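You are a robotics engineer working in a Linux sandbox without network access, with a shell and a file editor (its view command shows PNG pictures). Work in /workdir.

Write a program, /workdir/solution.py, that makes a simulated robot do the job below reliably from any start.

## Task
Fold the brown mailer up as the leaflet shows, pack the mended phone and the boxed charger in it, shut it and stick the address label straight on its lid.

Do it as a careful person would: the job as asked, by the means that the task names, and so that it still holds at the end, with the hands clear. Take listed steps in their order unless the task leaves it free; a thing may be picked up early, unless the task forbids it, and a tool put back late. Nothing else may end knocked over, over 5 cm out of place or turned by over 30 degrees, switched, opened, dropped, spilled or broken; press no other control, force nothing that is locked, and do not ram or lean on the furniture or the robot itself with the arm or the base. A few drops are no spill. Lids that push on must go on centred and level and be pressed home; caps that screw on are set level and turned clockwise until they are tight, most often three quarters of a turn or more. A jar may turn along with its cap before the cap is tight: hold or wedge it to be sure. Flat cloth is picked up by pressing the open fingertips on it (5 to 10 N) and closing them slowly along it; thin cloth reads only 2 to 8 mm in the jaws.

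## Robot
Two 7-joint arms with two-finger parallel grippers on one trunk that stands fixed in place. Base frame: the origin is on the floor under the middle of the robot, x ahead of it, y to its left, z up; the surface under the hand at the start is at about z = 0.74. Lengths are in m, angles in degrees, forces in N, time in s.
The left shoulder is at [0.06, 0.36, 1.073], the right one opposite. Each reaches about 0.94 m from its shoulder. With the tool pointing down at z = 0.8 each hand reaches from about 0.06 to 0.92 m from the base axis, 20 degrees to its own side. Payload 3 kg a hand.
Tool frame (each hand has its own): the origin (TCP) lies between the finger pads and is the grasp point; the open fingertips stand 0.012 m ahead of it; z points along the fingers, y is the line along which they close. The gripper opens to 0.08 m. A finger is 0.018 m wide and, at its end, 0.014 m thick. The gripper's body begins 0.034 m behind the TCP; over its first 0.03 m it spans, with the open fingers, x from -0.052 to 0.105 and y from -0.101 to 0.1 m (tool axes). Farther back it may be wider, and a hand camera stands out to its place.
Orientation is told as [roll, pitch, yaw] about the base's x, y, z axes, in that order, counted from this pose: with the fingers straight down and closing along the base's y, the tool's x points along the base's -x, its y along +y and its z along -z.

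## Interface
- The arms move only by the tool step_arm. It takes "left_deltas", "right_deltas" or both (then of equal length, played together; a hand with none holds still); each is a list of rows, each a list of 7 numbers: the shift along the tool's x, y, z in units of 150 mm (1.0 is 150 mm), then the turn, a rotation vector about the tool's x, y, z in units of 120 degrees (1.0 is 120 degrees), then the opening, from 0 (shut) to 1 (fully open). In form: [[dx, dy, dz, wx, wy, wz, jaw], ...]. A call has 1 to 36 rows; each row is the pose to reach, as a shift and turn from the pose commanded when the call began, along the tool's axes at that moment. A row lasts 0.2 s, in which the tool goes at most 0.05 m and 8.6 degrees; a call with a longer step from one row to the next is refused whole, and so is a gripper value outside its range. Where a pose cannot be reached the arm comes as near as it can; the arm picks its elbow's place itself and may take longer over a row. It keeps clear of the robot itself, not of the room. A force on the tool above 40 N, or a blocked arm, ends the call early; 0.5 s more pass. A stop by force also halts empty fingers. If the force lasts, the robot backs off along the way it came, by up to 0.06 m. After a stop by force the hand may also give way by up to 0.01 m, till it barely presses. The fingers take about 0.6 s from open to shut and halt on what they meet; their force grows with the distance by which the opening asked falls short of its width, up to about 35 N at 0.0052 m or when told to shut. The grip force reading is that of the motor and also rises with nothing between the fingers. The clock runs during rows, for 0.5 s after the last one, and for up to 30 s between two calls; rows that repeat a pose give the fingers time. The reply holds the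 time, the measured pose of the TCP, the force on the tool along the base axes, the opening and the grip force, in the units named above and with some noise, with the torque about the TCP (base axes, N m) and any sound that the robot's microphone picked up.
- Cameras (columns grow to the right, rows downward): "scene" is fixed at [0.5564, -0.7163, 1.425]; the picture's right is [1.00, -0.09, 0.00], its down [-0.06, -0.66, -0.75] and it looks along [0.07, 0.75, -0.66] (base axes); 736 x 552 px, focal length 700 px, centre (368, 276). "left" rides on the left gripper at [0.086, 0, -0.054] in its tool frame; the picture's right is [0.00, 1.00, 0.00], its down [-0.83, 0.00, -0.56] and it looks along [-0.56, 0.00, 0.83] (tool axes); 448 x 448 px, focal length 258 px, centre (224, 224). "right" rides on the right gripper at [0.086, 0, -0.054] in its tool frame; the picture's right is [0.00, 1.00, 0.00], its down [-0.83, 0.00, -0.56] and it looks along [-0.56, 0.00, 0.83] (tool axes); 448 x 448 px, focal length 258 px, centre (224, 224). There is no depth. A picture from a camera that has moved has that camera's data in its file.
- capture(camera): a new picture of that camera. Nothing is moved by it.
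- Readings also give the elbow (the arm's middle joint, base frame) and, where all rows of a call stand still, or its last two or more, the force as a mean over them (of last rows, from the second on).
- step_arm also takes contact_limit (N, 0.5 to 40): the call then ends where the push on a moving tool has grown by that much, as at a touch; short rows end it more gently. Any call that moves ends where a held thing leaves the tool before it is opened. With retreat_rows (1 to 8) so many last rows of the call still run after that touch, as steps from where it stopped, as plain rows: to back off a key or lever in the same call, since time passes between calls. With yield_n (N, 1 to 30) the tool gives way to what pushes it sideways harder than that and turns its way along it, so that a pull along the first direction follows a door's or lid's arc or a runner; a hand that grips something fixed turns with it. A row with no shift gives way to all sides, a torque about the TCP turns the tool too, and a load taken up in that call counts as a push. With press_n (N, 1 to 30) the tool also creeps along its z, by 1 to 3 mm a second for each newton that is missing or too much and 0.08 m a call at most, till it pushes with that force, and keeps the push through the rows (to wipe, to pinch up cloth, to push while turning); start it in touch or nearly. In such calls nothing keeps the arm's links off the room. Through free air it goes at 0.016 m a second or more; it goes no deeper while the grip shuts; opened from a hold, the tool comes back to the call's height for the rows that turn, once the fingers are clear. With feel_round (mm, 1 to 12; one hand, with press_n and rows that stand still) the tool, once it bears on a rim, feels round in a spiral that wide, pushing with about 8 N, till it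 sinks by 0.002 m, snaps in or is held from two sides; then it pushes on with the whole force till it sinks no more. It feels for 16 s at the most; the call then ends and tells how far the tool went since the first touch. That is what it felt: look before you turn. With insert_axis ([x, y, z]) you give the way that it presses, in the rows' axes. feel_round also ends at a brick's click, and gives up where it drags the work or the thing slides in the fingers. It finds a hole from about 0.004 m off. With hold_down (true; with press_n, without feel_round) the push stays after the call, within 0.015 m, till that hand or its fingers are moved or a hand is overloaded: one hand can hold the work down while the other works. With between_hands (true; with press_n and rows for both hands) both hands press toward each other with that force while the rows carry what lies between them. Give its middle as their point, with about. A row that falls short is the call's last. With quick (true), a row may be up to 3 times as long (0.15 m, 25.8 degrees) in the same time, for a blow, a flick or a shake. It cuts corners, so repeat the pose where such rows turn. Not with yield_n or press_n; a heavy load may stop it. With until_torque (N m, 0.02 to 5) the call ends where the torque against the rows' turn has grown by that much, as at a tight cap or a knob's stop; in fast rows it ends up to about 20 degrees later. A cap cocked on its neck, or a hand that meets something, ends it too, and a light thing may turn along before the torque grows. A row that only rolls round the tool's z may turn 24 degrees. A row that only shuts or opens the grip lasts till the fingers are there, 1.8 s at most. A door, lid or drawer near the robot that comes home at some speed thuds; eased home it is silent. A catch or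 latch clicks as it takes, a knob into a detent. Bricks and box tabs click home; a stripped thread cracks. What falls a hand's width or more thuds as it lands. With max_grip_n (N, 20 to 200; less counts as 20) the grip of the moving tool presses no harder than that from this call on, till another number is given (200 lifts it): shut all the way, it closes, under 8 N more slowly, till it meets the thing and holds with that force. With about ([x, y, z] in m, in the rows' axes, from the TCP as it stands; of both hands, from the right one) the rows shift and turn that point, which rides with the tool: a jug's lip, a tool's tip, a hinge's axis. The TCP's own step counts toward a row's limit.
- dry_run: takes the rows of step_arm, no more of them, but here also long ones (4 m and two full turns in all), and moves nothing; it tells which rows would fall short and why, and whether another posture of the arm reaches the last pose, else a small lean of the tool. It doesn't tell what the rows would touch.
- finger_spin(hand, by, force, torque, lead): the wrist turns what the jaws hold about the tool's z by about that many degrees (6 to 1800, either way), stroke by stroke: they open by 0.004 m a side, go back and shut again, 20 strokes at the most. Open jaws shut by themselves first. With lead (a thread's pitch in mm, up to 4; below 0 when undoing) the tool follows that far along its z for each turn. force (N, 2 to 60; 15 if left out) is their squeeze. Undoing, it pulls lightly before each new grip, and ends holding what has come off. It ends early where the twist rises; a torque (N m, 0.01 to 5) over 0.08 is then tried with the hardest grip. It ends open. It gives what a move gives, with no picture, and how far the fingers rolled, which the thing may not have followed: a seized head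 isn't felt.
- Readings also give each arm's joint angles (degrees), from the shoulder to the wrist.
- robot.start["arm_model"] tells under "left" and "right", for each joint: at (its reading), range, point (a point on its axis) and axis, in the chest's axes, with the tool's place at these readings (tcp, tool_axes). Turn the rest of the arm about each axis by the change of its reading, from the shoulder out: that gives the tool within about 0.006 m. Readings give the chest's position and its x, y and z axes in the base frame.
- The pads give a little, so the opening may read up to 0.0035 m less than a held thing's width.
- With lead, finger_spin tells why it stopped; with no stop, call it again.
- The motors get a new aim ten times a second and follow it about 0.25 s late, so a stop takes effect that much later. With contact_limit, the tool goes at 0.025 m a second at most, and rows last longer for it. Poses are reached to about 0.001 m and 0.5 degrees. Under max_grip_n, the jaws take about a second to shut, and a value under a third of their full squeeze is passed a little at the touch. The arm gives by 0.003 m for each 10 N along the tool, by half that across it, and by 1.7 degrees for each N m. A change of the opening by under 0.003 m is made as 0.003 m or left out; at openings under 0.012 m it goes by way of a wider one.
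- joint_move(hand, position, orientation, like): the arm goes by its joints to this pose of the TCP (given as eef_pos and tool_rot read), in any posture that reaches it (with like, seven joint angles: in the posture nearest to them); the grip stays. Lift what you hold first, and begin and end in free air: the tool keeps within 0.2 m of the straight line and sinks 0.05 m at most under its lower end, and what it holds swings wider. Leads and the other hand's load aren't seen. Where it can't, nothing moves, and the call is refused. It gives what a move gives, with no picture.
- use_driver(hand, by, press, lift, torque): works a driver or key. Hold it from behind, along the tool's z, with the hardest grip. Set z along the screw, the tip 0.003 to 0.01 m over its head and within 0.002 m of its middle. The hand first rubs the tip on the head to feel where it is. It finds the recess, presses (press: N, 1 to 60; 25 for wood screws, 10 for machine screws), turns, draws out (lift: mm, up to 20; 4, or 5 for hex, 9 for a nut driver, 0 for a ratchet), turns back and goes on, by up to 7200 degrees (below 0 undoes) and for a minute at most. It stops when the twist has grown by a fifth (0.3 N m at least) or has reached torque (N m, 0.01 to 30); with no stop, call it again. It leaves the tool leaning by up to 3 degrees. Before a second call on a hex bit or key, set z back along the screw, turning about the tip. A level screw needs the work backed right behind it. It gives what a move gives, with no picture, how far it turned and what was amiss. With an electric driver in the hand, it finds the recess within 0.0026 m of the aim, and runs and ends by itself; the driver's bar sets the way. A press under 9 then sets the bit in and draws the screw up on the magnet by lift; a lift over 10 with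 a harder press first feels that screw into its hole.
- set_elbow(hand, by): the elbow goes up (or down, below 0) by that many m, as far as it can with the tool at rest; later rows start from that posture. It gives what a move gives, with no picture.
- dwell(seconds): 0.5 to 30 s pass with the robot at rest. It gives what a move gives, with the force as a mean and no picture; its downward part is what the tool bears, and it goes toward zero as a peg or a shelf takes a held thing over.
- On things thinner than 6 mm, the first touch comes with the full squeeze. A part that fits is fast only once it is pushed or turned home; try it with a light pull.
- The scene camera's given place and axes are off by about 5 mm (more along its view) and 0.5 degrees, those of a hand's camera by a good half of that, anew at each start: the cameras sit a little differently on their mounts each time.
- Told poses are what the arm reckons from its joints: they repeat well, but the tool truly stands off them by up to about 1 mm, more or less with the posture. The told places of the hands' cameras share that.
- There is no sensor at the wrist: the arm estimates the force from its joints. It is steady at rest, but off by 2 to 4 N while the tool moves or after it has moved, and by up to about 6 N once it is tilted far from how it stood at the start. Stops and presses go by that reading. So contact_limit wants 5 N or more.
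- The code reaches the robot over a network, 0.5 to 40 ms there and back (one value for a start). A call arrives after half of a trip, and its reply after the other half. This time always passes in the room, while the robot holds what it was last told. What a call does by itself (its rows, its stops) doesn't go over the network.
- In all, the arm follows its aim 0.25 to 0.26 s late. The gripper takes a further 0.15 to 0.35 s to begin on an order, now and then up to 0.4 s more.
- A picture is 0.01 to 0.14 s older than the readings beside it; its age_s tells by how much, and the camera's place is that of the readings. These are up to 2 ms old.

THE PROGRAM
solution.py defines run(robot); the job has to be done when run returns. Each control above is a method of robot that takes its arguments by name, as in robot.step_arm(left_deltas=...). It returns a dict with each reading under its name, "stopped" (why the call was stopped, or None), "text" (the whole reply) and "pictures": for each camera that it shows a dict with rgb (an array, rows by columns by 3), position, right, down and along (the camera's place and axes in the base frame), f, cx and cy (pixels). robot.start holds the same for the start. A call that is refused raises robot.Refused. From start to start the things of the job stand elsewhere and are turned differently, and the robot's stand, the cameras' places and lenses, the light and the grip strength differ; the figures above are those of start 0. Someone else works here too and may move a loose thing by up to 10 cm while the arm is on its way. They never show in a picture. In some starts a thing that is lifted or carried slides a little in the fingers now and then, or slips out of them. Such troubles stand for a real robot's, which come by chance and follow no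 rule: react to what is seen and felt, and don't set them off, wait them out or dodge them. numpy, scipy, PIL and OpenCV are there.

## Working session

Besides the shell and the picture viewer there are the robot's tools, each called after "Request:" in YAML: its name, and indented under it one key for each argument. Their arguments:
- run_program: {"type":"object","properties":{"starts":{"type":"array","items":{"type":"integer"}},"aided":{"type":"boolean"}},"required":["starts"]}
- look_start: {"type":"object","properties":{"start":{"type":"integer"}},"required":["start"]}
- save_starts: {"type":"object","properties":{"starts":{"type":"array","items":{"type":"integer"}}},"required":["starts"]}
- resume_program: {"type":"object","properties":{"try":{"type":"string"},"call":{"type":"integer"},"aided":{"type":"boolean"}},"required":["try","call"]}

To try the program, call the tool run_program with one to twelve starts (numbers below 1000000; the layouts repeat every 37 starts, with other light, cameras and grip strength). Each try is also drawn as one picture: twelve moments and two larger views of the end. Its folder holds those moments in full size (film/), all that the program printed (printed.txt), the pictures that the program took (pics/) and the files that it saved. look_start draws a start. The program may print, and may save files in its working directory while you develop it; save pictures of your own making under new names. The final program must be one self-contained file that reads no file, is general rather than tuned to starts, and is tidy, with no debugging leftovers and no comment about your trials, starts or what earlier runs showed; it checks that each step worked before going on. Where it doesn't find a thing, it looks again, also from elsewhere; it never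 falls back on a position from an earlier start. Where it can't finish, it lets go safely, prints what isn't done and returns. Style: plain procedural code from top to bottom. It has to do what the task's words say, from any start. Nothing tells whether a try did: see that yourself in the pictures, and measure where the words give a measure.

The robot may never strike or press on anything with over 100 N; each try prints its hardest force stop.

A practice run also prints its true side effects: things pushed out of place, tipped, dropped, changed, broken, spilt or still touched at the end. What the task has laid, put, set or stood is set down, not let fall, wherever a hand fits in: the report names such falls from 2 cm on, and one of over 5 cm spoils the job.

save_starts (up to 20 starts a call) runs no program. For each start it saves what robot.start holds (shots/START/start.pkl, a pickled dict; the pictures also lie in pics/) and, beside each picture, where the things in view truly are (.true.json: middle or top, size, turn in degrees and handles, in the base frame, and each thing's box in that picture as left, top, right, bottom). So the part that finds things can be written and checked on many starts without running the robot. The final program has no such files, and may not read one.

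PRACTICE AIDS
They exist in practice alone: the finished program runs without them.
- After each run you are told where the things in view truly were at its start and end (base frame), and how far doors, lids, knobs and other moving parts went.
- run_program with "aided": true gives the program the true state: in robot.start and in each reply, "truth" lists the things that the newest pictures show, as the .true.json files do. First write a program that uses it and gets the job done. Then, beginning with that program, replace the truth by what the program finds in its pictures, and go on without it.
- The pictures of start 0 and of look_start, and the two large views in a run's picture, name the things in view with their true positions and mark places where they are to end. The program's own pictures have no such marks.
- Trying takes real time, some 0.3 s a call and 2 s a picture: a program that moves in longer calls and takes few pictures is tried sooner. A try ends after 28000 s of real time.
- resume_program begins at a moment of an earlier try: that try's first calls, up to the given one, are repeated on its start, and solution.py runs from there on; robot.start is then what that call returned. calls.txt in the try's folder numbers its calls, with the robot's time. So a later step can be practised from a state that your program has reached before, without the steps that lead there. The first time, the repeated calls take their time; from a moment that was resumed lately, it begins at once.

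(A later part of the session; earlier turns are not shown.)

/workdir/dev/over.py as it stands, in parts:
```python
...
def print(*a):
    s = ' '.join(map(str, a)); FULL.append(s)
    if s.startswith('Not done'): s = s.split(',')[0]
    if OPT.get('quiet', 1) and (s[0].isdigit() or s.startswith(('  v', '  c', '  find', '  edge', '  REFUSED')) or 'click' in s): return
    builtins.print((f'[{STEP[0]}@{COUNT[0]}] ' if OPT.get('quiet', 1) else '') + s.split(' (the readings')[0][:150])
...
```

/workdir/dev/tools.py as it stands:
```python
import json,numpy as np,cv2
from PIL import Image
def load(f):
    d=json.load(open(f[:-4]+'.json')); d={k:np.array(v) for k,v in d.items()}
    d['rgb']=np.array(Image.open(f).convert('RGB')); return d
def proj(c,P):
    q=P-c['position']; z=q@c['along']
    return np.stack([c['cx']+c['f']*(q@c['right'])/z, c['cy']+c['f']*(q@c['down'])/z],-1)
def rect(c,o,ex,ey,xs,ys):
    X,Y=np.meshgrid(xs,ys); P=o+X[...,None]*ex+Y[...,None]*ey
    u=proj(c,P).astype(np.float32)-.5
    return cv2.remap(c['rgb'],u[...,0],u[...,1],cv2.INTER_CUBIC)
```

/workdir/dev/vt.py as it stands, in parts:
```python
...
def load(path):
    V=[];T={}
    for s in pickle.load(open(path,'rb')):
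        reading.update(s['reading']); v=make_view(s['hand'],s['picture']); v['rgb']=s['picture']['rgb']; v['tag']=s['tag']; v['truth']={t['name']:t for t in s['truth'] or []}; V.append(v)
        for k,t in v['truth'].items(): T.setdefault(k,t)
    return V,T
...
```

```bash
cd /workdir; cat src/f_fold.py
```

```text
# ---------------------------------------------------------------- folding the tray

def pin(hand, pose, newtons=22):
    """Press the fingertips on the mailer and keep them there."""
    travel(hand, raised(pose, 6))
    touch_down(hand, 14, 8)
    hold_down(hand, newtons)
    bend.pop('base', None)
    confirm(-hand)


def pin_side(hand, side, x=128, lean=15):
    pin(hand, at(side, (x, 0, 3), 0, (lean, 0), (9, 0), 72))


def pin_wall_top(side, y=-30, lean=20):
    pin(side, at(side, (88, y, 62), -90, (lean, -90), (9, 46.5), 80), 22)


def feel_table(hand, pusher, out):
    """Bring a fingertip down just short of the table, and tell that height."""
    travel(hand, pusher(out, 8))
    floor = 8.6 - touch_down(hand, 14)
    check(abs(floor) < 3.5, 'something lies beside the mailer')
    go(hand, pusher(out, floor + 3))
    return floor


def kink(hand, pusher, length, floor, bite=3):
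    """Break the crease of a flat panel by the friction of a fingertip on its free edge.

    pusher(out, z) is the hand's pose with the fingertip that far out from the crease and at that height.
    """
    go(hand, pusher(length + 8, floor + 3), step=12)
    go(hand, pusher(length + 6, floor), step=2)
    go(hand, pusher(length - bite, floor), step=3)
    go(hand, *[pusher((length - bite) * cos(a), floor + (length - bite) * sin(a)) for a in range(6, 61, 6)])
    go(hand, pusher(length + 12, length * .8), pusher(length + 12, floor + 14), step=15)


def stand_up(hand, panel, pusher, length, run_up=9):
    floor = feel_table(hand, pusher, length + run_up)
    unsure.add(panel)
    if bend.get(panel, 0) < 18:
        kink(hand, pusher, length, floor)
    go(hand, pusher(length + 8, floor + 4),
       *[pusher(length * cos(a) + 1.5 * sin(a), floor + max(4, length * sin(a) - 14)) for a in range(18, 91, 6)], step=15)


def fold_back_ear(hand, side, camera=-90):
    """Fold a back ear flat, so that it springs back to upright."""
    def pusher(out, z):
        return at(side, (87.5 + out, 73, z), camera, finger=(0, -13 * sin(camera)))
    pin_side(-hand, -side)
    stand_up(hand, ('back ear', side), pusher, 47.5)
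    go(hand, *[pusher(37 * cos(a), 3 + 37 * sin(a)) for a in range(110, 151, 10)], pusher(-45.5, 14), pusher(-47.5, 6))
    go(hand, pusher(-37, 30), pusher(-12, 60), pusher(12, 70))
    verify({('back ear', side): 88}, 14)


def fold_first_ear():
    clear_the_way()
    hand, room['handle'], camera = plan_first_ear()
    fold_back_ear(hand, room['handle'], camera)


def fold_second_ear():
    fold_back_ear(-room['handle'], -room['handle'])


def slide_mailer():
    """Drag the mailer by its upright ear to where it is to be folded."""
    for _ in range(4):
        start = frame['pose']
        if np.linalg.norm(start[:2] - room['goal'][:2]) < 5 and abs(wrap(start[2] - room['goal'][2])) < 2.5:
            return
        clear_the_way()
        poses = [pose for pose in slide_poses(start, room['goal']) if abs(pose[2] - start[2]) < 115]
        hand = LEFT if np.mean([placed((room['handle'] * 87.5, 76, 0), pose)[1] for pose in poses]) > 0 else RIGHT
        camera = min((-90, 90), key=lambda camera: abs(outward(hand, (start[2] + poses[-1][2]) / 2 + camera) + 15))
        overlook(-hand)
        travel(hand, at(room['handle'], (87.5, 76, 16), camera, opening=40))
        jaws(hand, 0)
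        check(gap(hand) > 1, 'the ear is not in the fingers')
        way = []
        for pose in poses:
            set_frame(pose)
            way.append(at(room['handle'], (87.5, 76, 18), camera))
        go(hand, *way, raised(way[-1], -2), step=20, swing=6)
        let_go(hand, 30)
        inspect()
    raise Trouble('the mailer does not slide to its place')


def before_front_wall(out, z):
    return at(RIGHT, (30, -51.5 - out, z), 0, finger=(0, -13))


def kink_front_wall():
    pin(LEFT, at(LEFT, (38, 55, 3), 0, (22, 0), (9, 0), 80), 22)
    unsure.add('front wall')
    kink(RIGHT, before_front_wall, 58, feel_table(RIGHT, before_front_wall, 67), bite=6)
    verify({'front wall': 35}, 20)


def fold_front_wall():
    """Press the front wall over as far as it goes, so that it springs back to upright."""
    def on_wall(angle, radius, drop=0):
        return before_front_wall(radius * cos(angle) + 1.5 * sin(angle), 1.5 + radius * sin(angle) - 1.5 * cos(angle) - drop)
    pin(LEFT, at(LEFT, (44, 120, 3), 0, (22, 0), (9, 0), 80), 16)
    unsure.add('front wall')
    travel(RIGHT, on_wall(18, 70, 12))
    go(RIGHT, *[on_wall(a, 56, 10) for a in range(25, 91, 5)], *[on_wall(a, 53, (a - 95) / 15) for a in range(95, 141, 5)])
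    level = aim[RIGHT][0][2]
    go(RIGHT, *[raised(on_wall(a, 53), level - on_wall(a, 53)[0][2]) for a in np.linspace(140, 160, 14)], *[STAY] * 20,
       press_n=30, hold_down=True)
    go(RIGHT, *[on_wall(a, 50) for a in range(140, 59, -10)])
    bend.update({('front ear', side): -38 for side in NAME})
    verify({'front wall': 94}, 14)


def fold_front_ear(side):
    """Sweep a front ear round and squeeze it against the front wall, while the other hand grips that wall."""
    def finger_at(x, y, opening=80, z=27):
        return at(side, (x, y, z), 0, finger=(0, -opening / 2 - 6.5), opening=opening)
    def around(angle):
        return finger_at(87.5 + 35 * cos(angle), -56 + 35 * sin(angle), np.interp(angle, (-40, 20), (10, 56)), np.interp(angle, (-45, 20), (21, 27)))
    travel(-side, at(-side, (58, -55, 38), 0, (12, -30), opening=50))
    jaws(-side, 0)
    check(gap(-side) > 1, 'the front wall is not in the fingers')
    hold_down(-side, 20)
    bend['front wall'] = 84
    confirm(side)
    unsure.add(('front ear', side))
    travel(side, around(-85))
    go(side, *[around(a) for a in range(-75, 116, 10)], *[finger_at(73, -24, opening) for opening in (48, 40, 30, 30)])
    go(side, *[finger_at(x, opening - 52.5, opening) for x, opening in ((68, 26), (63, 21), (59, 16), (57, 12), (56, 8), *[(56, 6)] * 4)])
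    go(side, *[finger_at(56, opening - 56, opening) for opening in (14, 24, 36, 50, 60, 60)], raised(finger_at(56, 4, 60), 60))
    let_go(-side)
    verify({('front ear', side): 96}, 18)


def on_back_ear(side, angle, above=0):
    """A hand's pose with its inner fingertip on the slanted edge of a back ear, the back wall at that angle."""
    point = vec(87.5, 51.5, 1.5 + above) + turn((1, 0, 0), angle) @ vec(0, 45.6, 37)
    return at(side, point, -90, (np.interp(angle, (0, 90), (12, 28)), -90), (9, 46.5), 80)


def bear_on_back_ear(side, angle):
    travel(side, on_back_ear(side, angle, 14))
    touch_down(side, 28, 5)


def swing_back_wall(side, start, end, newtons):
    """Lead the back wall round by the friction of the fingertip that bears on its ear."""
    above = aim[side][0][2] - on_back_ear(side, start)[0][2]
    go(side, *[on_back_ear(side, a, above) for a in np.linspace(start, end, 16)], press_n=newtons, hold_down=True, insert_axis=downward(side))


def raise_back_wall():
    """Lift the back wall by one ear, till the other hand can bear on the other ear and bring the wall upright."""
    side, start = LEFT if frame['pose'][1] > 0 else RIGHT, bend.get('back wall', 0)
    def holding(angle, opening=0):
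        return at(side, vec(87.5, 51.5, 1.5) + turn((1, 0, 0), angle) @ vec(0, 35, 33), 90, (angle - 18, -90), opening=opening)
    pin_side(-side, -side, 140, 22)
    travel(side, holding(start, 40))
    jaws(side, 0)
    check(gap(side) > 1, 'the ear is not in the fingers')
    unsure.add('back wall')
    go(side, *[holding(a) for a in np.linspace(start, 54, 12)], *[STAY] * 15)
    bear_on_back_ear(-side, 54)
    hold_down(-side, 18)
    let_go(side, 24)
    watch(side)
    bend['back wall'] = 50
    check(measure_mailer([look(side)]), 'the mailer is not seen')
    swing_back_wall(-side, bend['back wall'], 97, 16)
    hold_down(-side, 18)
    reading.update(robot.dwell(seconds=10))
    swing_back_wall(-side, 95, 56, 8)
    go(-side, raised(aim[-side], 25), step=5)
    verify({'back wall': 50}, 10, 200)


def beside_box(side, x, z, lean=0):
    """Pose that pushes a side panel inward. The left hand leans forward, clear of the lid, which is upright by then."""
    if side == RIGHT:
        return at(side, (x, 0, z), 0, (lean, 0), (-9, 0), 70)
    forward = np.interp(z, (8, 28), (11, 20))
    return at(side, (x, -41, z), 0, (np.hypot(lean, forward), np.degrees(np.arctan2(-forward, lean))), (-9, 13))


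def pin_opposite(side):
    if side == RIGHT:
        pin_side(LEFT, LEFT)
    else:
        pin_wall_top(RIGHT)


def fold_inner_wall(side):
    """Fold an inner wall flat on its outer wall, so that it springs back to upright."""
    def pusher(out, z, lean=0):
        return beside_box(side, 155.6 + out, z, lean)
    pin_opposite(side)
    stand_up(side, ('inner wall', side), pusher, 56)
    go(side, *[pusher(42 * cos(a), 3 + 42 * sin(a), (a - 90) / 3.5) for a in range(100, 161, 10)], pusher(-35.6, 18, 21))
    go(side, raised(aim[side], -10), step=1, contact_limit=8)
    hold_down(side, 30)
    reading.update(robot.dwell(seconds=3))
    bend['wall top', side] = 10
    verify({('inner wall', side): 95}, 22)


def raise_outer_wall(side):
    def pusher(out, z):
        return beside_box(side, 91 + out, z)
    pin_opposite(side)
    stand_up(side, ('outer wall', side), pusher, 66, run_up=48)
    go(side, *[STAY] * 8)
    go(side, pusher(59, 40), pusher(84, 40), step=10)
    verify({('outer wall', side): 50}, 20)


def ease_back_wall(by):
    """Let the back wall lean back, by drawing the hand that bears on its ear back that far."""
    goal = local(aim[LEFT][0])[1] + by
    for _ in range(4):
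        short = goal - local(aim[LEFT][0])[1]
        if abs(short) > .7:
            go(LEFT, (aim[LEFT][0] + frame['axes'] @ vec(0, short, .8 * short), None, None), *[STAY] * 4,
               step=1, press_n=9, hold_down=True, insert_axis=downward(LEFT))


def roll_side(side, y=-12):
    """Stand the outer wall up with one finger and turn the inner wall down over the ears with the other."""
    def clamp(x, z, lean, opening):
        return at(side, (x, y, z), -90, (lean, 0), (0, -opening / 2), opening)
    def on_inner(angle, height):
        crease = vec(np.interp(angle, (235, 270), (90, 84.5)), np.interp(angle, (235, 270), (66, 62)))
        span = vec(93, height) - crease - 35 * vec(cos(angle), sin(angle)) - 1.5 * vec(sin(angle), -cos(angle))
        return clamp(93, height, np.degrees(np.arctan2(-span[1], span[0])), np.hypot(*span))
    travel(side, clamp(162, 62, 35, 80))
    go(side, clamp(140, 28, 35, 80), clamp(120, 36, 35, 80), clamp(93, 45, 35, 80), step=8)
    go(side, *[clamp(93, 45, 35, opening) for opening in (70, 60, 52, 52)], *[on_inner(*p) for p in np.linspace((185, 45), (230, 35), 10)])
    if side == RIGHT:
        hold_down(LEFT, 9)
        ease_back_wall(3.4)
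    go(side, *[on_inner(*p) for p in np.linspace((230, 35), (268, 27), 9)], at(side, (88, y, 27), -90, opening=7), STAY)
    jaws(side, 11)
    go(side, raised(aim[side], -7))


def press_tab_home(side):
    """Squeeze the double wall and bear down on it till its tab clicks into the slot.

    The first side passes the back wall only within a few degrees, so that wall is shifted between the tries.
    """
    for by in (1.5, -3, 1.5, 0):
        for opening, newtons in ((11, 12), (11, 20), (0, 10), (10, 20), (10, 30)):
            go(side, *[(None, None, opening)] * 8, press_n=newtons, hold_down=True)
            if 'click' in reading['text']:
                return True
        go(side, *[(None, None, 12)] * 6, press_n=3)
        if side == RIGHT:
            ease_back_wall(by)
    return False


def square_front_wall():
    """Set the front wall just short of upright, where its ears let the side walls pass."""
    pin_side(LEFT, LEFT)
    travel(RIGHT, at(RIGHT, (50, -53.3, 38), 0, (12, -10), opening=40))
    jaws(RIGHT, 0)
    let_go(RIGHT)
    bend['front wall'] = 88
    watch(RIGHT)


def lock_side(side):
    if side == RIGHT:
        square_front_wall()
        bear_on_back_ear(LEFT, bend['back wall'])
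        swing_back_wall(LEFT, bend['back wall'], 95, 15)
        hold_down(LEFT, 18)
        bend['back wall'] = 92
        confirm(RIGHT)
    else:
        pin_wall_top(RIGHT)
    unsure.update({'back wall', ('outer wall', side), ('wall top', side), ('inner wall', side)} - locked)
    roll_side(side)
    clicked = press_tab_home(side)
    let_go(side, 30)
    check(clicked, 'the tab did not click')
    fixed = {'front wall': 89, 'back wall': 89, **{(panel, side): 90 for panel in ('front ear', 'back ear', 'outer wall', 'wall top', 'inner wall')}}
    bend.update(fixed, lid=bend.get('lid', 0))
    locked.update(fixed)
    unsure.clear()
    inspect()
```

```bash
cd /workdir; cat src/g_lid.py; cat dev/vt.py; cat lg.py pr.sh mk.py ed.py
```

```text
# ---------------------------------------------------------------- the lid

def on_lid(angle, along, out=0, x=0):
    """Point that far along the lid from its crease and that far off its inner face. The angle is 0 upright, 90 shut."""
    return vec(x, 52.4 - along * sin(angle) - out * cos(angle), 59.5 + along * cos(angle) - out * sin(angle))


def grip_flap(side, holding):
    """Slide the fingers over a flap and shut them. holding(opening, back) is the hand's pose."""
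    travel(side, holding(36, 35), 240)
    go(side, holding(36, 0), step=10)
    jaws(side, 0)
    check(gap(side) > 1, 'the flap is not in the fingers')


def roll_wing(side):
    def holding(angle, opening=0, back=0):
        return at(side, on_lid(bend['lid'], 63, 32 * sin(angle), 79.5 + 32 * cos(angle)), -angle, (25, -angle), opening=opening, back=back)
    start = bend.get(('wing', side), 0)
    grip_flap(side, lambda *fingers: holding(start, *fingers))
    go(side, *[holding(a) for a in np.linspace(start, 112, 15)], *[STAY] * 10)
    go(side, *[holding(a) for a in range(104, 59, -8)])
    jaws(side, 24)
    go(side, holding(64, 24, 50))


def squeeze_wing(side):
    """Slide the open fingers over the wing's crease from the side and shut them on wing and lid."""
    def astride(x, opening):
        return at(side, on_lid(bend['lid'], 59, opening / 3 - .5, x), 0, (70, 0), opening=opening)
    travel(side, astride(130, 36), 240)
    go(side, astride(64, 36), astride(64, 24), STAY, STAY, astride(53, 22), *[astride(53, opening) for opening in (16, 11, 7, 5)], *[STAY] * 8, step=7)
    go(side, *[astride(53, opening) for opening in (12, 22, 32, 32)], astride(125, 32), step=10)


def fold_wing(side):
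    """Fold a wing flat on the lid, so that it springs back to square."""
    pin_wall_top(-side)
    unsure.add(('wing', side))
    if bend.get(('wing', side), 0) < 50:
        roll_wing(side)
    squeeze_wing(side)
    verify({('wing', side): 95}, 10, 240)


def holding_tuck(lid, lean, opening=0, back=0):
    """The right hand's pose on the tuck flap, which leans that far towards the robot."""
    return at(RIGHT, on_lid(lid, 99.7, x=25) + 26 * vec(0, -sin(lean), cos(lean)), 0, (lean, -90), opening=opening, back=back)


def swing_lid(far, rest):
    """Take the lid by its tuck flap to (angle of the lid, lean of the flap), and let go of it where it will rest."""
    start = bend['lid'], bend['lid'] + bend.get('tuck', 0)
    grip_flap(RIGHT, lambda *fingers: holding_tuck(*start, *fingers))
    unsure.update(('lid', 'tuck'))
    go(RIGHT, *[holding_tuck(*angles) for angles in np.linspace(start, far, 22)], *[STAY] * 14)
    go(RIGHT, *[holding_tuck(*angles) for angles in np.linspace(far, rest, 8)])
    jaws(RIGHT, 36)
    go(RIGHT, holding_tuck(*rest, 36, 50))


def bend_lid_back():
    """Crease the tuck flap, and with that bend the lid back out of the way."""
    pin_wall_top(LEFT)
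    swing_lid((-106, 20), (-62, 10))
    verify({'lid': -62, 'tuck': 70}, 16, 240)


def stand_lid_up():
    pin_wall_top(LEFT, -44, 25)
    swing_lid((18, 73), (4, 68))
    verify({'lid': 3, 'tuck': 66}, 14, 240)


def shut_lid():
    """Draw the lid forward, clamp the tuck flap under it, steer that behind the front wall and press the lid home."""
    def on_top(angle):
        return on_lid(angle, np.interp(angle, (0, 52), (84, 68)), -1.5, 40)
    def holding(angle, lean=0, opening=80):
        return at(RIGHT, on_top(angle), 0, (lean, -90), (0, -opening / 2), opening)
    def clamp(angle, tuck):
        span = on_top(angle) - on_lid(angle, 99.7 + 30 * cos(tuck) + 1.5 * sin(tuck), 30 * sin(tuck) - 1.5 * cos(tuck), 40)
        return holding(angle, np.degrees(np.arctan2(span[2], span[1])), np.linalg.norm(span))
    pin(LEFT, at(LEFT, (92.5, 0, 61), 0, (40, 0), opening=60), 18)
    unsure.update(('lid', 'tuck'))
    start = min(bend['lid'], 52) - 7
    travel(RIGHT, holding(start), 240)
    go(RIGHT, *[holding(a) for a in np.linspace(start, 52, 16)])
    go(RIGHT, *[clamp(52, tuck) for tuck in range(55, 121, 5)], *[STAY] * 3)
    go(RIGHT, *[clamp(a, 120) for a in range(54, 65, 2)], *[holding(*p) for p in np.linspace((65, 28, 33), (70, 16, 34), 5)], STAY, STAY)
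    go(RIGHT, *[holding(*p) for p in np.linspace((70, 16, 34), (73, 8, 80), 8)])
    go(RIGHT, *[holding(a, 8) for a in (75, 77, 80, 83, 86, 87, 88, 89, 90, 91)], *[STAY] * 25)
    go(RIGHT, raised(aim[RIGHT], 60), step=10)
    bend['tuck'] = 90
    verify({'lid': 90}, 4, 200)


# ---------------------------------------------------------------- the label

def holding_label(pose, y, z, tilt, opening=0):
    """The right hand's pose with its lower fingertip at a point of the middle line of a label that lies at that pose."""
    square = spin(pose[2]) @ turn((1, 0, 0), tilt) @ spin(-180) @ DOWN
    rotation = square @ turn((0, 1, 0), pinch.get('slant', 0))
    return placed((0, y, z), pose) - square @ pinch.get('shift', vec(0, 0, 0)) - rotation @ vec(0, opening / 2, 12), rotation, opening


def label_on_feeder():
    middle = placed((0, 10, 75), places_of['label'])
    point_camera(RIGHT, middle + vec(0, -25, 210), middle, -90)
    return find([look(RIGHT)], LABEL, places_of['label'], (40, 40))


def take_label(pose):
    """Lift the label's free end with one finger, pinch it and peel the label off the feeder."""
    def fingertip(y, z, share=1):
        return holding_label(pose, y, z, tilt, share * 20 / sin(tilt))
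    pinch.clear()
    for tilt in (30, 21, 15):
        if cross(RIGHT, *fingertip(-52, 115)[:2]):
            break
    else:
        raise Trouble('the label is out of reach')
    touch = 12 * sin(tilt) - 37
    go(RIGHT, fingertip(-52, 115), STAY, fingertip(-46, 100), fingertip(-46, 72), fingertip(-46, 63), STAY, step=12)
    go(RIGHT, fingertip(touch, 63), fingertip(touch + 2, 70), *[fingertip(-28, 76, share) for share in np.linspace(1, .3, 12)], step=3)
    jaws(RIGHT, 0)
    go(RIGHT, fingertip(-8, 125, 0), fingertip(10, 150, 0), step=4)
    pinch.update(slant=0, shift=vec(0, 0, 0))


def measure_pinch():
    """Show the label, which stands straight out of the fingers, to the left camera and note how it sits in them."""
    travel(RIGHT, at(RIGHT, (10, -15, 153), 90, (50, 0)), 200)
    view, (place, rotation) = look(LEFT), measured(RIGHT)
    def outlines(values):
        corners = block((-29, 29), [0], (-14, 62)) + (values[0], 0, values[1])
        return [[project(view, place + 12 * rotation[:, 2] + corners @ (rotation @ turn((0, 1, 0), values[2])).T)]]
    guesses = block((-8, 0, 8), (0, 8), (-12, 0, 12))
    values, found = max((fit([view], BRIGHT, outlines, guess, (5, 5, 8)) for guess in guesses), key=lambda result: result[1])
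    check(found > .5, 'the label is not in the fingers')
    pinch.update(slant=-values[2], shift=vec(values[0], 0, values[1]))


def lay_label():
    """Lay the label on the lid from its far end on, hold it there and draw the fingers out."""
    def holding(laid, opening=0, by=(0, 0, 0)):
        point = vec(0, 36 - laid - (62 - laid) * sin(55), 62 + (62 - laid) * cos(55)) + by
        return holding_label(vec(*world((22 + point[0], 0, 0))[:2], frame['pose'][2]), *point[1:], 55, opening)
    def pressing(back):
        return at(LEFT, (-22, 26, 72), 50, (38, 40), (9, 0), back=back)
    travel(RIGHT, holding(0, 0, (0, 2, 24)), 170)
    confirm(LEFT)
    go(RIGHT, holding(0, 0, (0, 2, 24)), holding(0, 0, (0, 2, 14)), step=8)
    go(RIGHT, holding(0, 0, (0, 1, 3)), holding(5), holding(38), step=2)
    travel(LEFT, pressing(60), 190)
    go(LEFT, pressing(0), STAY, step=12)
    touch_down(LEFT, 22, 6)
    hold_down(LEFT, 10)
    go(RIGHT, holding(38, 8, (0, -2, -1)), STAY, STAY)
    go(RIGHT, holding(38, 8, (0, -14, -2)), holding(38, 8, (0, -37, -2)), step=2)
    go(RIGHT, holding(38, 8, (60, -45, 80)))


def label_on_lid():
    """The label's place and turn in the mailer's frame, or None."""
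    inspect(190)
    pose = find([look(hand) for hand in NAME], STUCK_LABEL, frame['pose'], (56, 56))
    return None if pose is None else vec(*local(placed((0, 0, 0), pose))[:2], wrap(pose[2] - frame['pose'][2], 180))


def stick_label():
    if pinch and label_on_lid() is not None:
        return
    pose = label_on_feeder()
    if pose is not None:
        take_label(pose)
    elif not pinch:
        locate(LABEL)
        raise Trouble('the feeder has moved')
    measure_pinch()
    lay_label()
    check(label_on_lid() is not None, 'the label is not on the lid')


def press_label():
    overlook(LEFT)
    travel(RIGHT, at(RIGHT, (22, 28, 76), 0))
    for y in (28, 9, -10, -28):
        go(RIGHT, at(RIGHT, (22, y, 78), 0), at(RIGHT, (22, y, 70), 0), step=8)
        touch_down(RIGHT, 20, 6)
        go(RIGHT, *[STAY] * 5, press_n=10)
        go(RIGHT, raised(aim[RIGHT], 20), step=8)
        aim[RIGHT] = (*measured(RIGHT), 0)
    pose = label_on_lid()
    check(pose is not None and np.all(abs(pose - (22, 0, 0)) < (20, 10, 6)), 'the label does not lie straight on the lid')
"""offline vision tests"""
import pickle,sys,time,glob
for f in ('a_base','b_motion','c_vision','d_find','e_look'): exec(compile(open(f'/workdir/src/{f}.py').read(),f,'exec'))
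np.set_printoptions(precision=2,suppress=True,linewidth=200)
def measured(hand):
    return np.array(reading[NAME[hand] + '_eef_pos']) * 1000, Rotation.from_euler('xyz', reading[NAME[hand] + '_tool_rot'], degrees=True).as_matrix() @ DOWN
def gap(hand): return reading[NAME[hand] + '_finger_gap'] * 1000
for h in NAME: mount[h]=np.zeros(6)
def load(path):
    V=[];T={}
    for s in pickle.load(open(path,'rb')):
        reading.update(s['reading']); v=make_view(s['hand'],s['picture']); v['rgb']=s['picture']['rgb']; v['tag']=s['tag']; v['truth']={t['name']:t for t in s['truth'] or []}; V.append(v)
        for k,t in v['truth'].items(): T.setdefault(k,t)
    return V,T
def run_views(name,keep=lambda l:True):
    import json
    d=glob.glob(f'/workdir/runs/{name}')[0]; L=pickle.load(open(d+'/log.pkl','rb'))[1]; V=[]
    F=[f for f in sorted(glob.glob(d+'/pics/*.png'),key=lambda f:int(f.split('/')[-1].split('_')[0])) if '/000_' not in f]
    if len(F)>len(L):
        k=[i for i,f in enumerate(F) if 'scene' in f][:(len(F)-len(L))//3]; F=[f for i,f in enumerate(F) if not any(0<=i-j<3 for j in k)]
    F=[f for f in F if 'scene' not in f]
    for l,f in zip([l for l in L if l['cam']!='scene'],F):
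        assert l['cam'] in f,(l['cam'],f)
        if not keep(l): continue
        p=json.load(open(f[:-3]+'json')); p['rgb']=cv2.imread(f)[...,::-1].copy(); reading.update(l['reading'])
        v=make_view(LEFT if l['cam']=='left' else RIGHT,p); v.update(rgb=p['rgb'],log=l,truth={t['name']:t for t in l['truth'] or []}); V.append(v)
    return V
def restore(v):
    l=v['log']; mount.update(l['mount']); bend.clear(); bend.update(l['bend']); locked.clear(); locked.update(l['locked']); reading.update(l['reading'])
    if l['frame'] is not None: set_frame(l['frame'])
def start_views(n):
    sys.path.insert(0,'/workdir/dev'); from maps import things
    S=pickle.load(open(f'/workdir/shots/{n}/start.pkl','rb')); reading.update(S); V=[make_view(h,S['pictures'][NAME[h]]) for h in NAME]
    for v in V: v['rgb']=S['pictures'][NAME[v['hand']]]['rgb']
    return V,things(n)
def tp(t): return vec(t['centre'][0]*1000,t['centre'][1]*1000,t['yaw'])
def draw(v,outl,k=1,col=(0,255,255)):
    im=cv2.resize(v['rgb'],None,fx=k,fy=k,interpolation=cv2.INTER_CUBIC); hd=cv2.resize(v['hidden'],None,fx=k,fy=k)>0; im[hd]=im[hd]*.6+(80,0,0)
    for o in outl: cv2.polylines(im,[cv2.convexHull(np.int32(((o+.5)*k-.5)*16))],1,col,1,cv2.LINE_AA,4)
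    return im
def sheet(ims,cols):
    ims=list(ims)+[ims[0]*0]*(-len(ims)%cols); cv2.imwrite('/workdir/view/a.png',np.vstack([np.hstack(ims[i:i+cols]) for i in range(0,len(ims),cols)])[...,::-1])
if __name__=='__main__': exec(sys.argv[1])
#!/usr/bin/env python3
"""lg.py run start from to : calls in the mailer's frame"""
import sys,glob,pickle,numpy as np
d=glob.glob(f'/workdir/runs/{sys.argv[1]}_start{sys.argv[2]}')[0]
S,L,C=pickle.load(open(d+'/log.pkl','rb'))
a,b=int(sys.argv[3]),int(sys.argv[4]); hands=sys.argv[5] if len(sys.argv)>5 else 'lr'
fr=[l['frame'] for l in L if l['n']<=a+12 and l['frame'] is not None][-1]
c,s=np.cos(np.radians(fr[2])),np.sin(np.radians(fr[2])); A=np.array([[c,-s,0],[s,c,0],[0,0,1]]); O=np.array([fr[0],fr[1],740])
I=lambda v:','.join(f'{x:.0f}' for x in v)
print('frame',fr.round(1))
for n,k,r in C:
    if a<=n<=b: print(n,k[:5],f"{r['clock']:.0f}",*[f"{h[0]}[{I((np.array(r[h+'_eef_pos'])*1000-O)@A)}] F[{I(np.array(r[h+'_wrist_force'])@A)}] g{r[h+'_finger_gap']*1000:.0f}" for h in('left','right') if h[0] in hands],(r['stopped'] or '')[:30])
#!/bin/bash
# pr.sh run start [first step] [last step]: compact log
python3 - "$@" <<'P'
import sys,glob,re
a=sys.argv[1:]; lo=int(a[2]) if len(a)>2 else 0; hi=int(a[3]) if len(a)>3 else 99
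for d in sorted(glob.glob(f'/workdir/runs/{a[0]}_start{a[1]}')):
    out=d.split('/')[-1]; on=lo==0
    for l in open(d+'/full.txt').read().split('\n'):
        m=re.match(r'(\d+)@(\d+)',l)
        if m: on=lo<=int(m[1])<=hi; l='|'+m[0]
        if on: out+=' '+re.sub(' +',' ',l.strip().split(' (the readings')[0].replace('REFUSED joint_move','REF').replace(' it found no way there; nothing moved',''))[:120]
    print(out)
P
#!/usr/bin/env python3
"""mk.py final | mk.py "dict(opts)" [run step]: builds solution.py (with the practice overlay unless final)"""
import sys,glob,pickle,base64,zlib,py_compile
s=''.join(open(f).read() for f in sorted(glob.glob('/workdir/src/*.py')))
if sys.argv[1]!='final':
    o=eval(sys.argv[1])
    if len(sys.argv)>2:
        d=glob.glob(f'/workdir/runs/{sys.argv[2]}*')[0]; n,z=pickle.load(open(d+'/log.pkl','rb'))[0][int(sys.argv[3])]
        o.update(first=int(sys.argv[3]),call=n,state=base64.b64encode(zlib.compress(z)).decode()); print('resume',d.split('/')[-1],n)
    s+=f'\n\nOPT = {o!r}\n'+open('/workdir/dev/over.py').read()+''.join(open('/workdir/dev/'+f).read() for f in o.get('extra','').split())
open('/workdir/solution.py','w').write(s); py_compile.compile('/workdir/solution.py',doraise=True)
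def sub(f,a,b):
    s=open(f).read(); assert s.count(a)==1,(f,a,s.count(a)); open(f,'w').write(s.replace(a,b))
def cut(f,a,b,new):
    s=open(f).read(); assert s.count(a)==1,(f,a,s.count(a)); i=s.index(a); j=s.index(b,i+1) if b else len(s); open(f,'w').write(s[:i]+new+s[j:])
A,B,C,D,E,F,G,H=['/workdir/src/'+n+'.py' for n in 'a_base b_motion c_vision d_find e_look f_fold g_lid h_run'.split()]; O='/workdir/dev/over.py'
```

```bash
cd /workdir; ./pr.sh 066 1 0 3; ./pr.sh 066 1 15 20; ls runs/066_start1 runs/066_start1/film; ./pr.sh 066 16
```

```text
066_start1 |0@0 find ph 0.35 find ch 0.61 find la 0.89 find ma 0.15 edge 402.0 goal [560. 70. -74.] err [-0.3 -0.2 -0.4] |1@20 find ph 0.43 find ch 0.67 find ph 0.27 ERR[-3.4 -0.6 -1.6] find ch 0.65 ERR[-3.4 3.3 1.7] |2@60 |3@85 v lbea=88
066_start1 |15@409 @431 heard: click v lowa=90 lwto=88 |16@440 v lwi=96 |17@465 v rwi=97 |18@490 c ERR[-1.4 1.5 -0. ] v li=-61 tu=70 |19@510 find ch 0.68 c ERR[ 53. 41.7 -34.2] LOST li=-57 find ch 0.74 ERR[ 5.3 2. -0.5] v ERR[ 69. 161.7 -3.2] LOST tilt61 li=-45(-59) lfea=89 v ERR[ 69. 161.7 -3.2] LOST tilt61 Could not pack the charger: the mailer is not seen v ERR[ 69. 161.7 -3.2] LOST tilt61 li=-45(-59) v ERR[ 69. 161.7 -3.2] LOST tilt61 Could not pack the charger: the mailer is not seen v ERR[ 69. 161.7 -3.2] LOST tilt61 li=-45(-59) v ERR[ 69. 161.7 -3.2] LOST tilt61 Could not pack the charger: the mailer is not seen v ERR[ 69. 161.7 -3.2] LOST tilt61 li=-45(-59) v ERR[ 69. 161.7 -3.2] LOST tilt61 Could not pack the charger: the mailer is not seen v ERR[ 69. 161.7 -3.2] LOST tilt61 li=-45(-59) v ERR[ 69. 161.7 -3.2] LOST tilt61 Could not pack the charger: the mailer is not seen T rwto=85 rowa=90 riwa=94 fwa=90 rwi=96 Not done: pack the charger, pack the phone, stand the lid up, shut the lid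, stick the label on, press the label down real 1141 s
runs/066_start1:
calls.txt
film
film.png
full.txt
log.pkl
pics
printed.txt
solution.py

runs/066_start1/film:
00_0s.png
01_48s.png
02_82s.png
03_127s.png
04_178s.png
05_249s.png
06_381s.png
07_528s.png
08_688s.png
09_804s.png
10_941s.png
11_1021s.png
066_start16 |0@0 find ph 0.35 find ch 0.61 ERR[1. 1. 3.] find la 0.92 find ma 0.15 edge 402.0 goal [540. -20. -90.] err [ 0.4 -1.7 0.4] |1@20 find ph 0.38 find ch 0.68 find ph 0.31 find ch 0.63 v ERR[ 0.5 -1.8 0.4] |2@60 @62 right hand out of reach, approached as far as the arm can: row 8 (row 8: the arm is stretched; short by 0.006 m and  Could not fold the first back ear: a pose is out of reach @66 right hand out of reach, approached as far as the arm can: row 3 (row 3: the arm is stretched; short by 0.028 m and  Could not fold the first back ear: a pose is out of reach @67 right hand out of reach, approached as far as the arm can: row 6 (row 6: the arm is stretched; short by 0.004 m and  The right hand did not come clear: a pose is out of reach v ERR[ 0.2 -2. 0.4] @75 right hand out of reach, approached as far as the arm can: row 7 (row 7: the arm is stretched; short by 0.009 m and  Could not fold the first back ear: a pose is out of reach @79 right hand out of reach, approached as far as the arm can: row 2 (row 2: the arm is stretched; short by 0.008 m and  Could not fold the first back ear: a pose is out of reach @80 right hand out of reach, approached as far as the arm can: row 6 (row 6: the arm is stretched; short by 0.004 m and  The right hand did not come clear: a pose is out of reach v ERR[ 0.3 -1.9 0.4] @89 right hand out of reach, approached as far as the arm can: row 7 (row 7: the arm is stretched; short by 0.01 m and 0 Could not fold the first back ear: a pose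 is out of reach @93 right hand out of reach, approached as far as the arm can: row 3 (row 3: the arm is stretched; short by 0.027 m and  Could not fold the first back ear: a pose is out of reach T Not done: fold the first back ear, slide the mailer to its place, fold the second back ear, lift the front wall, fold th real 184 s
```

```bash
cd /workdir; ./lg.py 066 1 505 545; python3 dev/vt.py "
V=run_views('066_start1',lambda l:505<=l['n']<=540)
print([(v['log']['n'],v['log']['cam']) for v in V])
sheet([cv2.resize(v['rgb'],(336,336)) for v in V[:8]],4)
for v in V[:8]: print(v['log']['n'],{k:(np.array(t['centre'])*1000).round().tolist()+[t['yaw']] for k,t in v['truth'].items() if k in ('boxed charger','mended phone','brown mailer')})
"
```

```text
frame [540.   71.7 284.8]
505 step_ 909 l[-130,-25,232] F[1,1,2] g80 r[24,125,241] F[1,1,-0] g36 
506 joint 911 l[-130,-25,232] F[1,1,1] g80 r[123,-47,293] F[1,1,-0] g36 
507 step_ 912 l[-130,-25,232] F[1,1,1] g80 r[123,-47,292] F[1,1,1] g80 
508 joint 915 l[-146,25,292] F[3,-1,-1] g80 r[123,-47,292] F[0,1,-1] g80 
511 joint 918 l[-145,24,292] F[3,-1,-1] g80 r[382,-49,382] F[0,1,0] g80 
512 joint 921 l[-86,300,200] F[2,-1,-0] g80 r[381,-50,383] F[0,1,-1] g80 
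513 step_ 923 l[-86,300,94] F[2,-1,1] g80 r[381,-50,383] F[1,1,0] g80 
515 step_ 925 l[-83,303,46] F[1,-3,1] g67 r[381,-50,383] F[1,0,-0] g80 
516 step_ 927 l[-83,304,24] F[1,-2,1] g67 r[381,-49,383] F[1,0,-0] g80 
517 step_ 929 l[-83,304,24] F[2,-2,0] g51 r[381,-49,383] F[1,0,-0] g80 
518 step_ 930 l[-83,303,53] F[2,-0,0] g51 r[381,-49,383] F[1,0,-0] g80 
519 step_ 934 l[-214,-8,52] F[2,0,-2] g51 r[381,-49,383] F[1,-0,-0] g80 
521 step_ 938 l[1,1,97] F[3,-2,2] g51 r[382,-50,383] F[1,0,-1] g80 
522 step_ 941 l[1,1,39] F[2,-2,0] g51 r[381,-50,383] F[1,0,-1] g80 
523 step_ 945 l[1,1,26] F[2,-1,1] g51 r[381,-50,383] F[1,0,-1] g80 stopped in row 17 (left hand):
524 step_ 946 l[1,1,27] F[2,-1,1] g66 r[381,-50,383] F[1,0,-1] g80 
525 step_ 948 l[2,1,126] F[2,1,0] g66 r[381,-49,382] F[1,0,-1] g80 
526 step_ 950 l[2,1,200] F[2,-1,1] g66 r[381,-50,383] F[1,0,-1] g80 
527 joint 952 l[-0,0,202] F[2,1,0] g66 r[381,-50,383] F[1,1,-0] g80 
528 step_ 954 l[-0,0,202] F[2,1,-0] g80 r[381,-50,383] F[2,1,-0] g80 
530 step_ 955 l[-0,-1,240] F[3,-1,2] g80 r[381,-50,383] F[2,1,-0] g80 
531 joint 958 l[-146,23,291] F[3,-2,-1] g80 r[381,-50,383] F[1,1,0] g80 
532 joint 960 l[-146,25,292] F[3,-1,-1] g80 r[123,-47,293] F[2,2,0] g80 
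535 joint 962 l[-145,25,292] F[2,-1,-0] g80 r[381,-50,383] F[0,1,-1] g80 
536 joint 964 l[-217,110,382] F[1,-1,-0] g80 r[381,-50,383] F[1,2,-0] g80 
539 step_ 968 l[-217,109,382] F[1,-1,-0] g80 r[381,-49,426] F[1,0,-0] g80 
540 step_ 971 l[-218,109,427] F[4,-2,-1] g80 r[381,-49,427] F[1,0,-1] g80 
541 joint 973 l[-218,110,427] F[3,-2,0] g80 r[123,-47,291] F[2,0,-0] g80 
542 joint 975 l[-146,25,292] F[-0,-0,1] g80 r[124,-47,292] F[1,1,-0] g80 
545 joint 977 l[-145,25,292] F[-0,-0,1] g80 r[382,-50,382] F[-0,1,-2] g80 
[(509, 'left'), (510, 'right'), (514, 'left'), (520, 'right'), (529, 'left'), (533, 'left'), (534, 'right'), (537, 'left'), (538, 'right')]
509 {'brown mailer': [541.0, 71.0, 741.0, -75.0], 'mended phone': [781.0, 300.0, 748.0, -90.0], 'boxed charger': [811.0, 229.0, 749.0, 49.0]}
510 {'brown mailer': [541.0, 71.0, 741.0, -75.0], 'mended phone': [781.0, 300.0, 748.0, -90.0], 'boxed charger': [811.0, 229.0, 749.0, 49.0]}
514 {'brown mailer': [541.0, 71.0, 741.0, -75.0], 'mended phone': [781.0, 300.0, 748.0, -90.0], 'boxed charger': [811.0, 229.0, 749.0, 49.0]}
520 {'brown mailer': [487.0, 30.0, 741.0, -41.0], 'mended phone': [781.0, 300.0, 748.0, -90.0], 'boxed charger': [477.0, 277.0, 778.0, 105.0]}
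529 {'brown mailer': [471.0, -90.0, 786.0, -72.0], 'mended phone': [781.0, 300.0, 748.0, -90.0], 'boxed charger': [540.0, 70.0, 749.0, 105.0]}
533 {'brown mailer': [471.0, -90.0, 786.0, -72.0], 'mended phone': [781.0, 300.0, 748.0, -90.0], 'boxed charger': [540.0, 70.0, 749.0, 105.0]}
534 {'brown mailer': [471.0, -90.0, 786.0, -72.0], 'mended phone': [781.0, 300.0, 748.0, -90.0], 'boxed charger': [540.0, 70.0, 749.0, 105.0]}
537 {'brown mailer': [471.0, -90.0, 786.0, -72.0], 'mended phone': [781.0, 300.0, 748.0, -90.0], 'boxed charger': [540.0, 70.0, 749.0, 105.0]}
```

View /workdir/view/a.png

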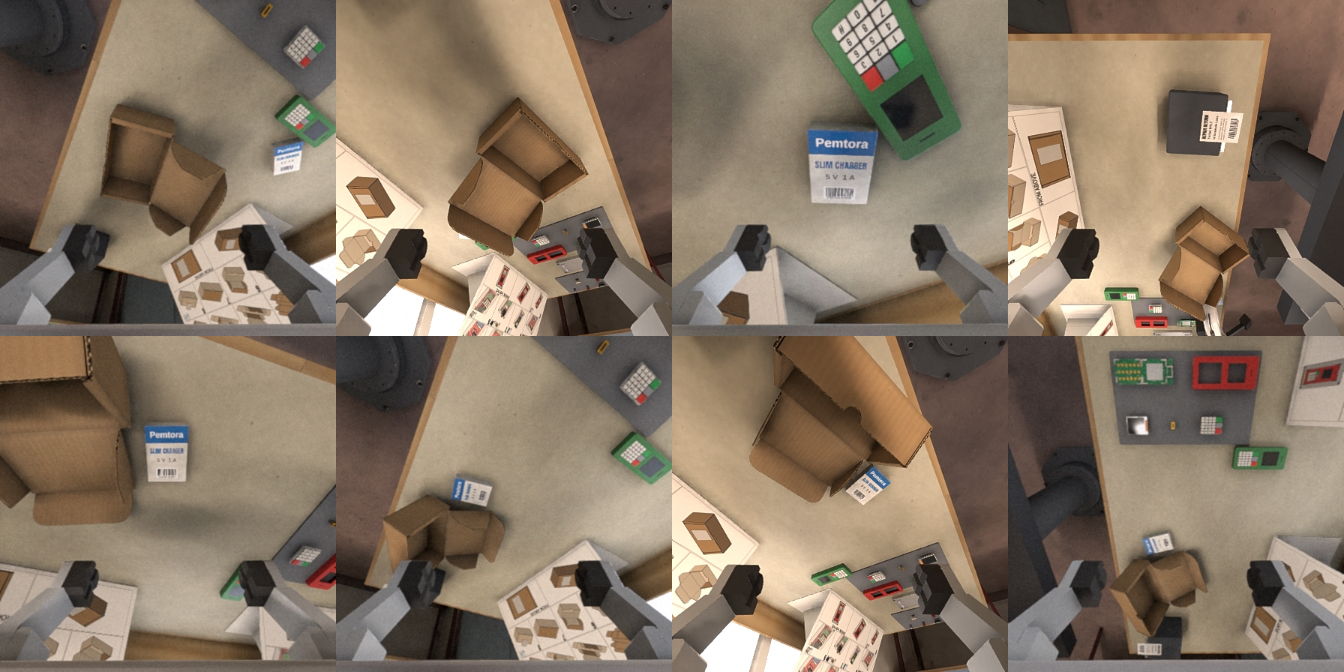

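```bash
cd /workdir; python3 - <<'P'
import pickle,numpy as np
S,L,C=pickle.load(open('runs/066_start16/log.pkl','rb'))
for n,k,r in C:
    if 58<=n<=68: print(n,k,np.round(np.array(r['left_eef_pos'])*1000),np.round(np.array(r['right_eef_pos'])*1000),r['right_tool_rot'],r['right_joint angles'])
P
cat dev/arm.py | head -60; cat dev/maps.py | head -30; ./pr.sh 066 19 22 25; ./pr.sh 066 34
```

```text
58 joint_move [ 591.   63. 1032.] [ 591. -216. 1032.] [-0.2, -4.0, 58.1] [-67.4, 46.8, 94.6, 120.3, -49.0, 68.9, -10.0]
61 joint_move [ 591.   63. 1032.] [759. -67. 900.] [0.0, -15.0, 170.5] [10.8, 74.6, 37.9, 27.1, -27.7, 95.8, -143.4]
62 step_arm [ 591.   63. 1032.] [757. -69. 771.] [-0.1, -14.8, 170.1] [13.1, 84.0, 28.8, 26.5, -21.3, 84.9, -145.7]
63 step_arm [ 591.   63. 1032.] [758. -69. 815.] [-0.1, -14.8, 170.2] [11.2, 74.4, 25.4, 37.8, -16.9, 83.2, -144.8]
64 step_arm [ 591.   63. 1032.] [757. -68. 939.] [-0.2, -14.7, 170.2] [12.9, 68.4, 25.8, 29.8, -15.4, 96.3, -144.7]
65 step_arm [ 590.   63. 1077.] [757. -68. 940.] [-0.1, -14.7, 170.2] [13.1, 68.9, 26.1, 28.8, -15.8, 96.9, -144.7]
66 step_arm [ 590.   63. 1077.] [756. -69. 953.] [-0.2, -14.6, 170.2] [13.8, 69.4, 25.9, 25.6, -15.6, 99.2, -145.0]
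67 step_arm [ 590.   63. 1077.] [754. -70. 971.] [-0.3, -14.5, 170.2] [15.4, 67.3, 19.1, 25.8, -9.3, 100.1, -145.9]
68 step_arm [ 591.   64. 1122.] [754. -70. 971.] [-0.3, -14.5, 170.2] [15.4, 67.3, 19.2, 25.8, -9.3, 100.1, -145.9]
import numpy as np, pickle
from scipy.spatial.transform import Rotation as Rot
from scipy.optimize import least_squares
M=pickle.load(open('/workdir/shots/2/start.pkl','rb'))['arm_model']
C=np.array([0,0,1.073])
def fk(h,q):
    m=M[h]; R=np.eye(3); t=np.zeros(3); pts=[]
    for a,p,ax,x in zip(m['at'],m['point'],m['axis'],q):
        p=np.array(p); pts.append(R@p+t+C); r=Rot.from_rotvec(np.array(ax)*np.radians(x-a)).as_matrix()
        t=t+R@(p-r@p); R=R@r
    return R@np.array(m['tcp'])+t+C, R@np.array(m['tool_axes']).T, np.array(pts)
def swivel(h,q):
    P=fk(h,q)[2]; s,e,w=P[0],P[3],P[4]; u=(w-s)/np.linalg.norm(w-s); up=np.array([0,0,1.])-u*u[2]; up/=np.linalg.norm(up); v=e-s
    return np.degrees(np.arctan2(v@np.cross(u,up),v@up))*(1 if h=='right' else -1)
def ik(h,p,R,sw,q0):
    def f(q):
        a,b,_=fk(h,q); return np.r_[(a-p)*1000,Rot.from_matrix(b@R.T).as_rotvec(degrees=True),swivel(h,q)-sw]
    r=least_squares(f,q0); return r.x,r.cost
import sys,json,numpy as np,cv2; sys.path.insert(0,'/workdir/dev')
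from tools import *; from sim import PAN
def things(n):
    T={}
    for c in ('scene','left','right'):
        for t in json.load(open(f'/workdir/shots/{n}/pics/000_{c}.true.json'))['things']: T[t['name']]=t
    return T
if __name__=='__main__':
  out=[];k=.0036
  ys=np.arange(.62,-.62,-k); xs=np.arange(1.1,.28,-k)
  for n in range(int(sys.argv[1]),int(sys.argv[2])):
    im=np.zeros((len(xs),len(ys),3),np.uint8)
    for c in ('left','right','scene'):
        C=load(f'/workdir/shots/{n}/pics/000_{c}.png')
        if c!='scene': C['rgb'][290:]=0
        a=rect(C,np.array([0,0,.74]),np.array([0,1.,0]),np.array([1.,0,0]),ys,xs); m=(a.sum(2)>0)&((im.sum(2)==0)); im[m]=a[m]
    im=im[...,::-1].copy(); px=lambda P:np.int32(np.c_[(.62-P[:,1])/k,(1.1-P[:,0])/k])
    for nm,t in things(n).items():
        if 'size' not in t or 'centre' not in t: continue
        a=np.radians(t['yaw']);R=np.array([[np.cos(a),-np.sin(a)],[np.sin(a),np.cos(a)]])
        if nm=='brown mailer':
            for p in PAN.values():
                for q in p[4]: cv2.polylines(im,[px(np.array(q)@R.T/1000+t['centre'][:2])],1,(255,255,255))
        else: cv2.polylines(im,[px(np.array([(1,1),(1,-1),(-1,-1),(-1,1)])*t['size'][:2]/2@R.T+t['centre'][:2])],1,(0,255,0) if nm[:4] in('mend','boxe') else (0,255,255) if 'label' in nm else (255,0,255))
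    cv2.putText(im,str(n),(3,15),0,.6,(0,0,255),2); out.append(im)
  out+=[out[0]*0]*(-len(out)%5); cv2.imwrite('/workdir/view/a.png',np.vstack([np.hstack(out[i:i+5]) for i in range(0,len(out),5)]))
066_start19 |22@589 c ERR[1. 2.1 0.3] v li=90 tu=90 |23@609 find la 0.94 @617 right hand out of reach, approached as far as the arm can: row 3 (row 3: the arm would meet the robot's body; short Could not stick the label on: a pose is out of reach @618 right hand out of reach, approached as far as the arm can: row 1 (row 1: the arm would meet the robot's body; short The right hand did not come clear: a pose is out of reach @620 right hand out of reach, approached as far as the arm can: row 1 (row 1: the arm would meet the robot's body; short Could not stick the label on: a pose is out of reach @621 right hand out of reach, approached as far as the arm can: row 1 (row 1: the arm would meet the robot's body; short The right hand did not come clear: a pose is out of reach @623 right hand out of reach, approached as far as the arm can: row 1 (row 1: the arm would meet the robot's body; short Could not stick the label on: a pose is out of reach @624 right hand out of reach, approached as far as the arm can: row 1 (row 1: the arm would meet the robot's body; short The right hand did not come clear: a pose is out of reach @626 right hand out of reach, approached as far as the arm can: row 1 (row 1: the arm would meet the robot's body; short Could not stick the label on: a pose is out of reach T rwto=86 rowa=90 riwa=94 rwi=95 lwto=85 fwa=89 lwi=96 tu=90 li=90 liwa=94 lowa=90 bwa=91 Not done: stick the label on, press the label down real 1204 s
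066_start34 |0@0 find ph 0.39 ERR[-2.6 1.2 -0.9] find ch 0.60 find la 0.88 find ma 0.16 edge 502.0 goal [640. 65. -90.] err [-0.9 -0.3 0. ] |1@20 find ph 0.47 find ch 0.67 find ph 0.37 ERR[-3.3 0.7 1.1] find ch 0.65 |2@60 v rbea=88 |3@85 |4@98 v lbea=88 |5@123 STOP@135 l tcp[-34,57,18] F[0,-1,4] q[-24,68,50,94,-42,36,-55] STOP@135 r tcp[30,-122,13] F[1,1,1] q[-14,68,60,107,-74,56,-9] Could not lift the front wall: stopped in row 4 (left hand): the force on the tool passed its limit at 40 N STOP@161 l tcp[-35,57,18] F[1,-3,4] q[-24,68,50,94,-42,36,-54] STOP@161 r tcp[30,-120,13] F[-0,2,2] q[-14,68,59,106,-73,56,-10] Could not lift the front wall: stopped in row 4 (left hand): the force on the tool passed its limit at 40 N STOP@187 l tcp[-35,57,18] F[1,0,3] q[-25,68,50,94,-43,36,-54] STOP@187 r tcp[30,-121,12] F[-1,2,0] q[-14,68,59,106,-73,56,-10] Could not lift the front wall: stopped in row 4 (left hand): the force on the tool passed its limit at 40 N STOP@213 l tcp[-35,57,18] F[1,-0,0] q[-25,68,50,93,-42,37,-54] STOP@213 r tcp[29,-120,12] F[0,2,1] q[-14,68,59,105,-72,56,-12] Could not lift the front wall: stopped in row 4 (left hand): the force on the tool passed its limit at 40 N v fwa=24 |6@248 v fwa=94 lfea=-40 rfea=-40 |7@265 c fwa=84 v rfea=95 |8@285 v lfea=94 |9@305 c bwa=45 |10@335 c bwa=49 v rwto=12 riwa=92 |11@362 v rowa=47 |12@387 c bwa=93 @426 heard: click v rfea=89 rowa=90 rwto=87 |13@435 c fwa=89 bwa=89 v liwa=92 |14@461 v lwto=12 |15@485 @507 heard: click v lfea=89 lowa=90 lwto=88 |16@516 v lwi=97 |17@541 v rwi=96 |18@566 @577 right hand out of reach, approached as far as the arm can: row 7 (row 7: the arm is stretched; short by 0.011 m and Could not crease the tuck flap: a pose is out of reach @584 right hand out of reach, approached as far as the arm can: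 row 3 (row 3: the arm is stretched; short by 0.03 m and  Could not crease the tuck flap: a pose is out of reach T tu=63 rwi=96 li=-60 lwi=96 lwto=87 bwa=90 rwto=86 lowa=90 lfea=89 liwa=92 riwa=93 Not done: crease the tuck flap, pack the charger, pack the phone, stand the lid up, shut the lid, stick the label on, pr real 1144 s
```

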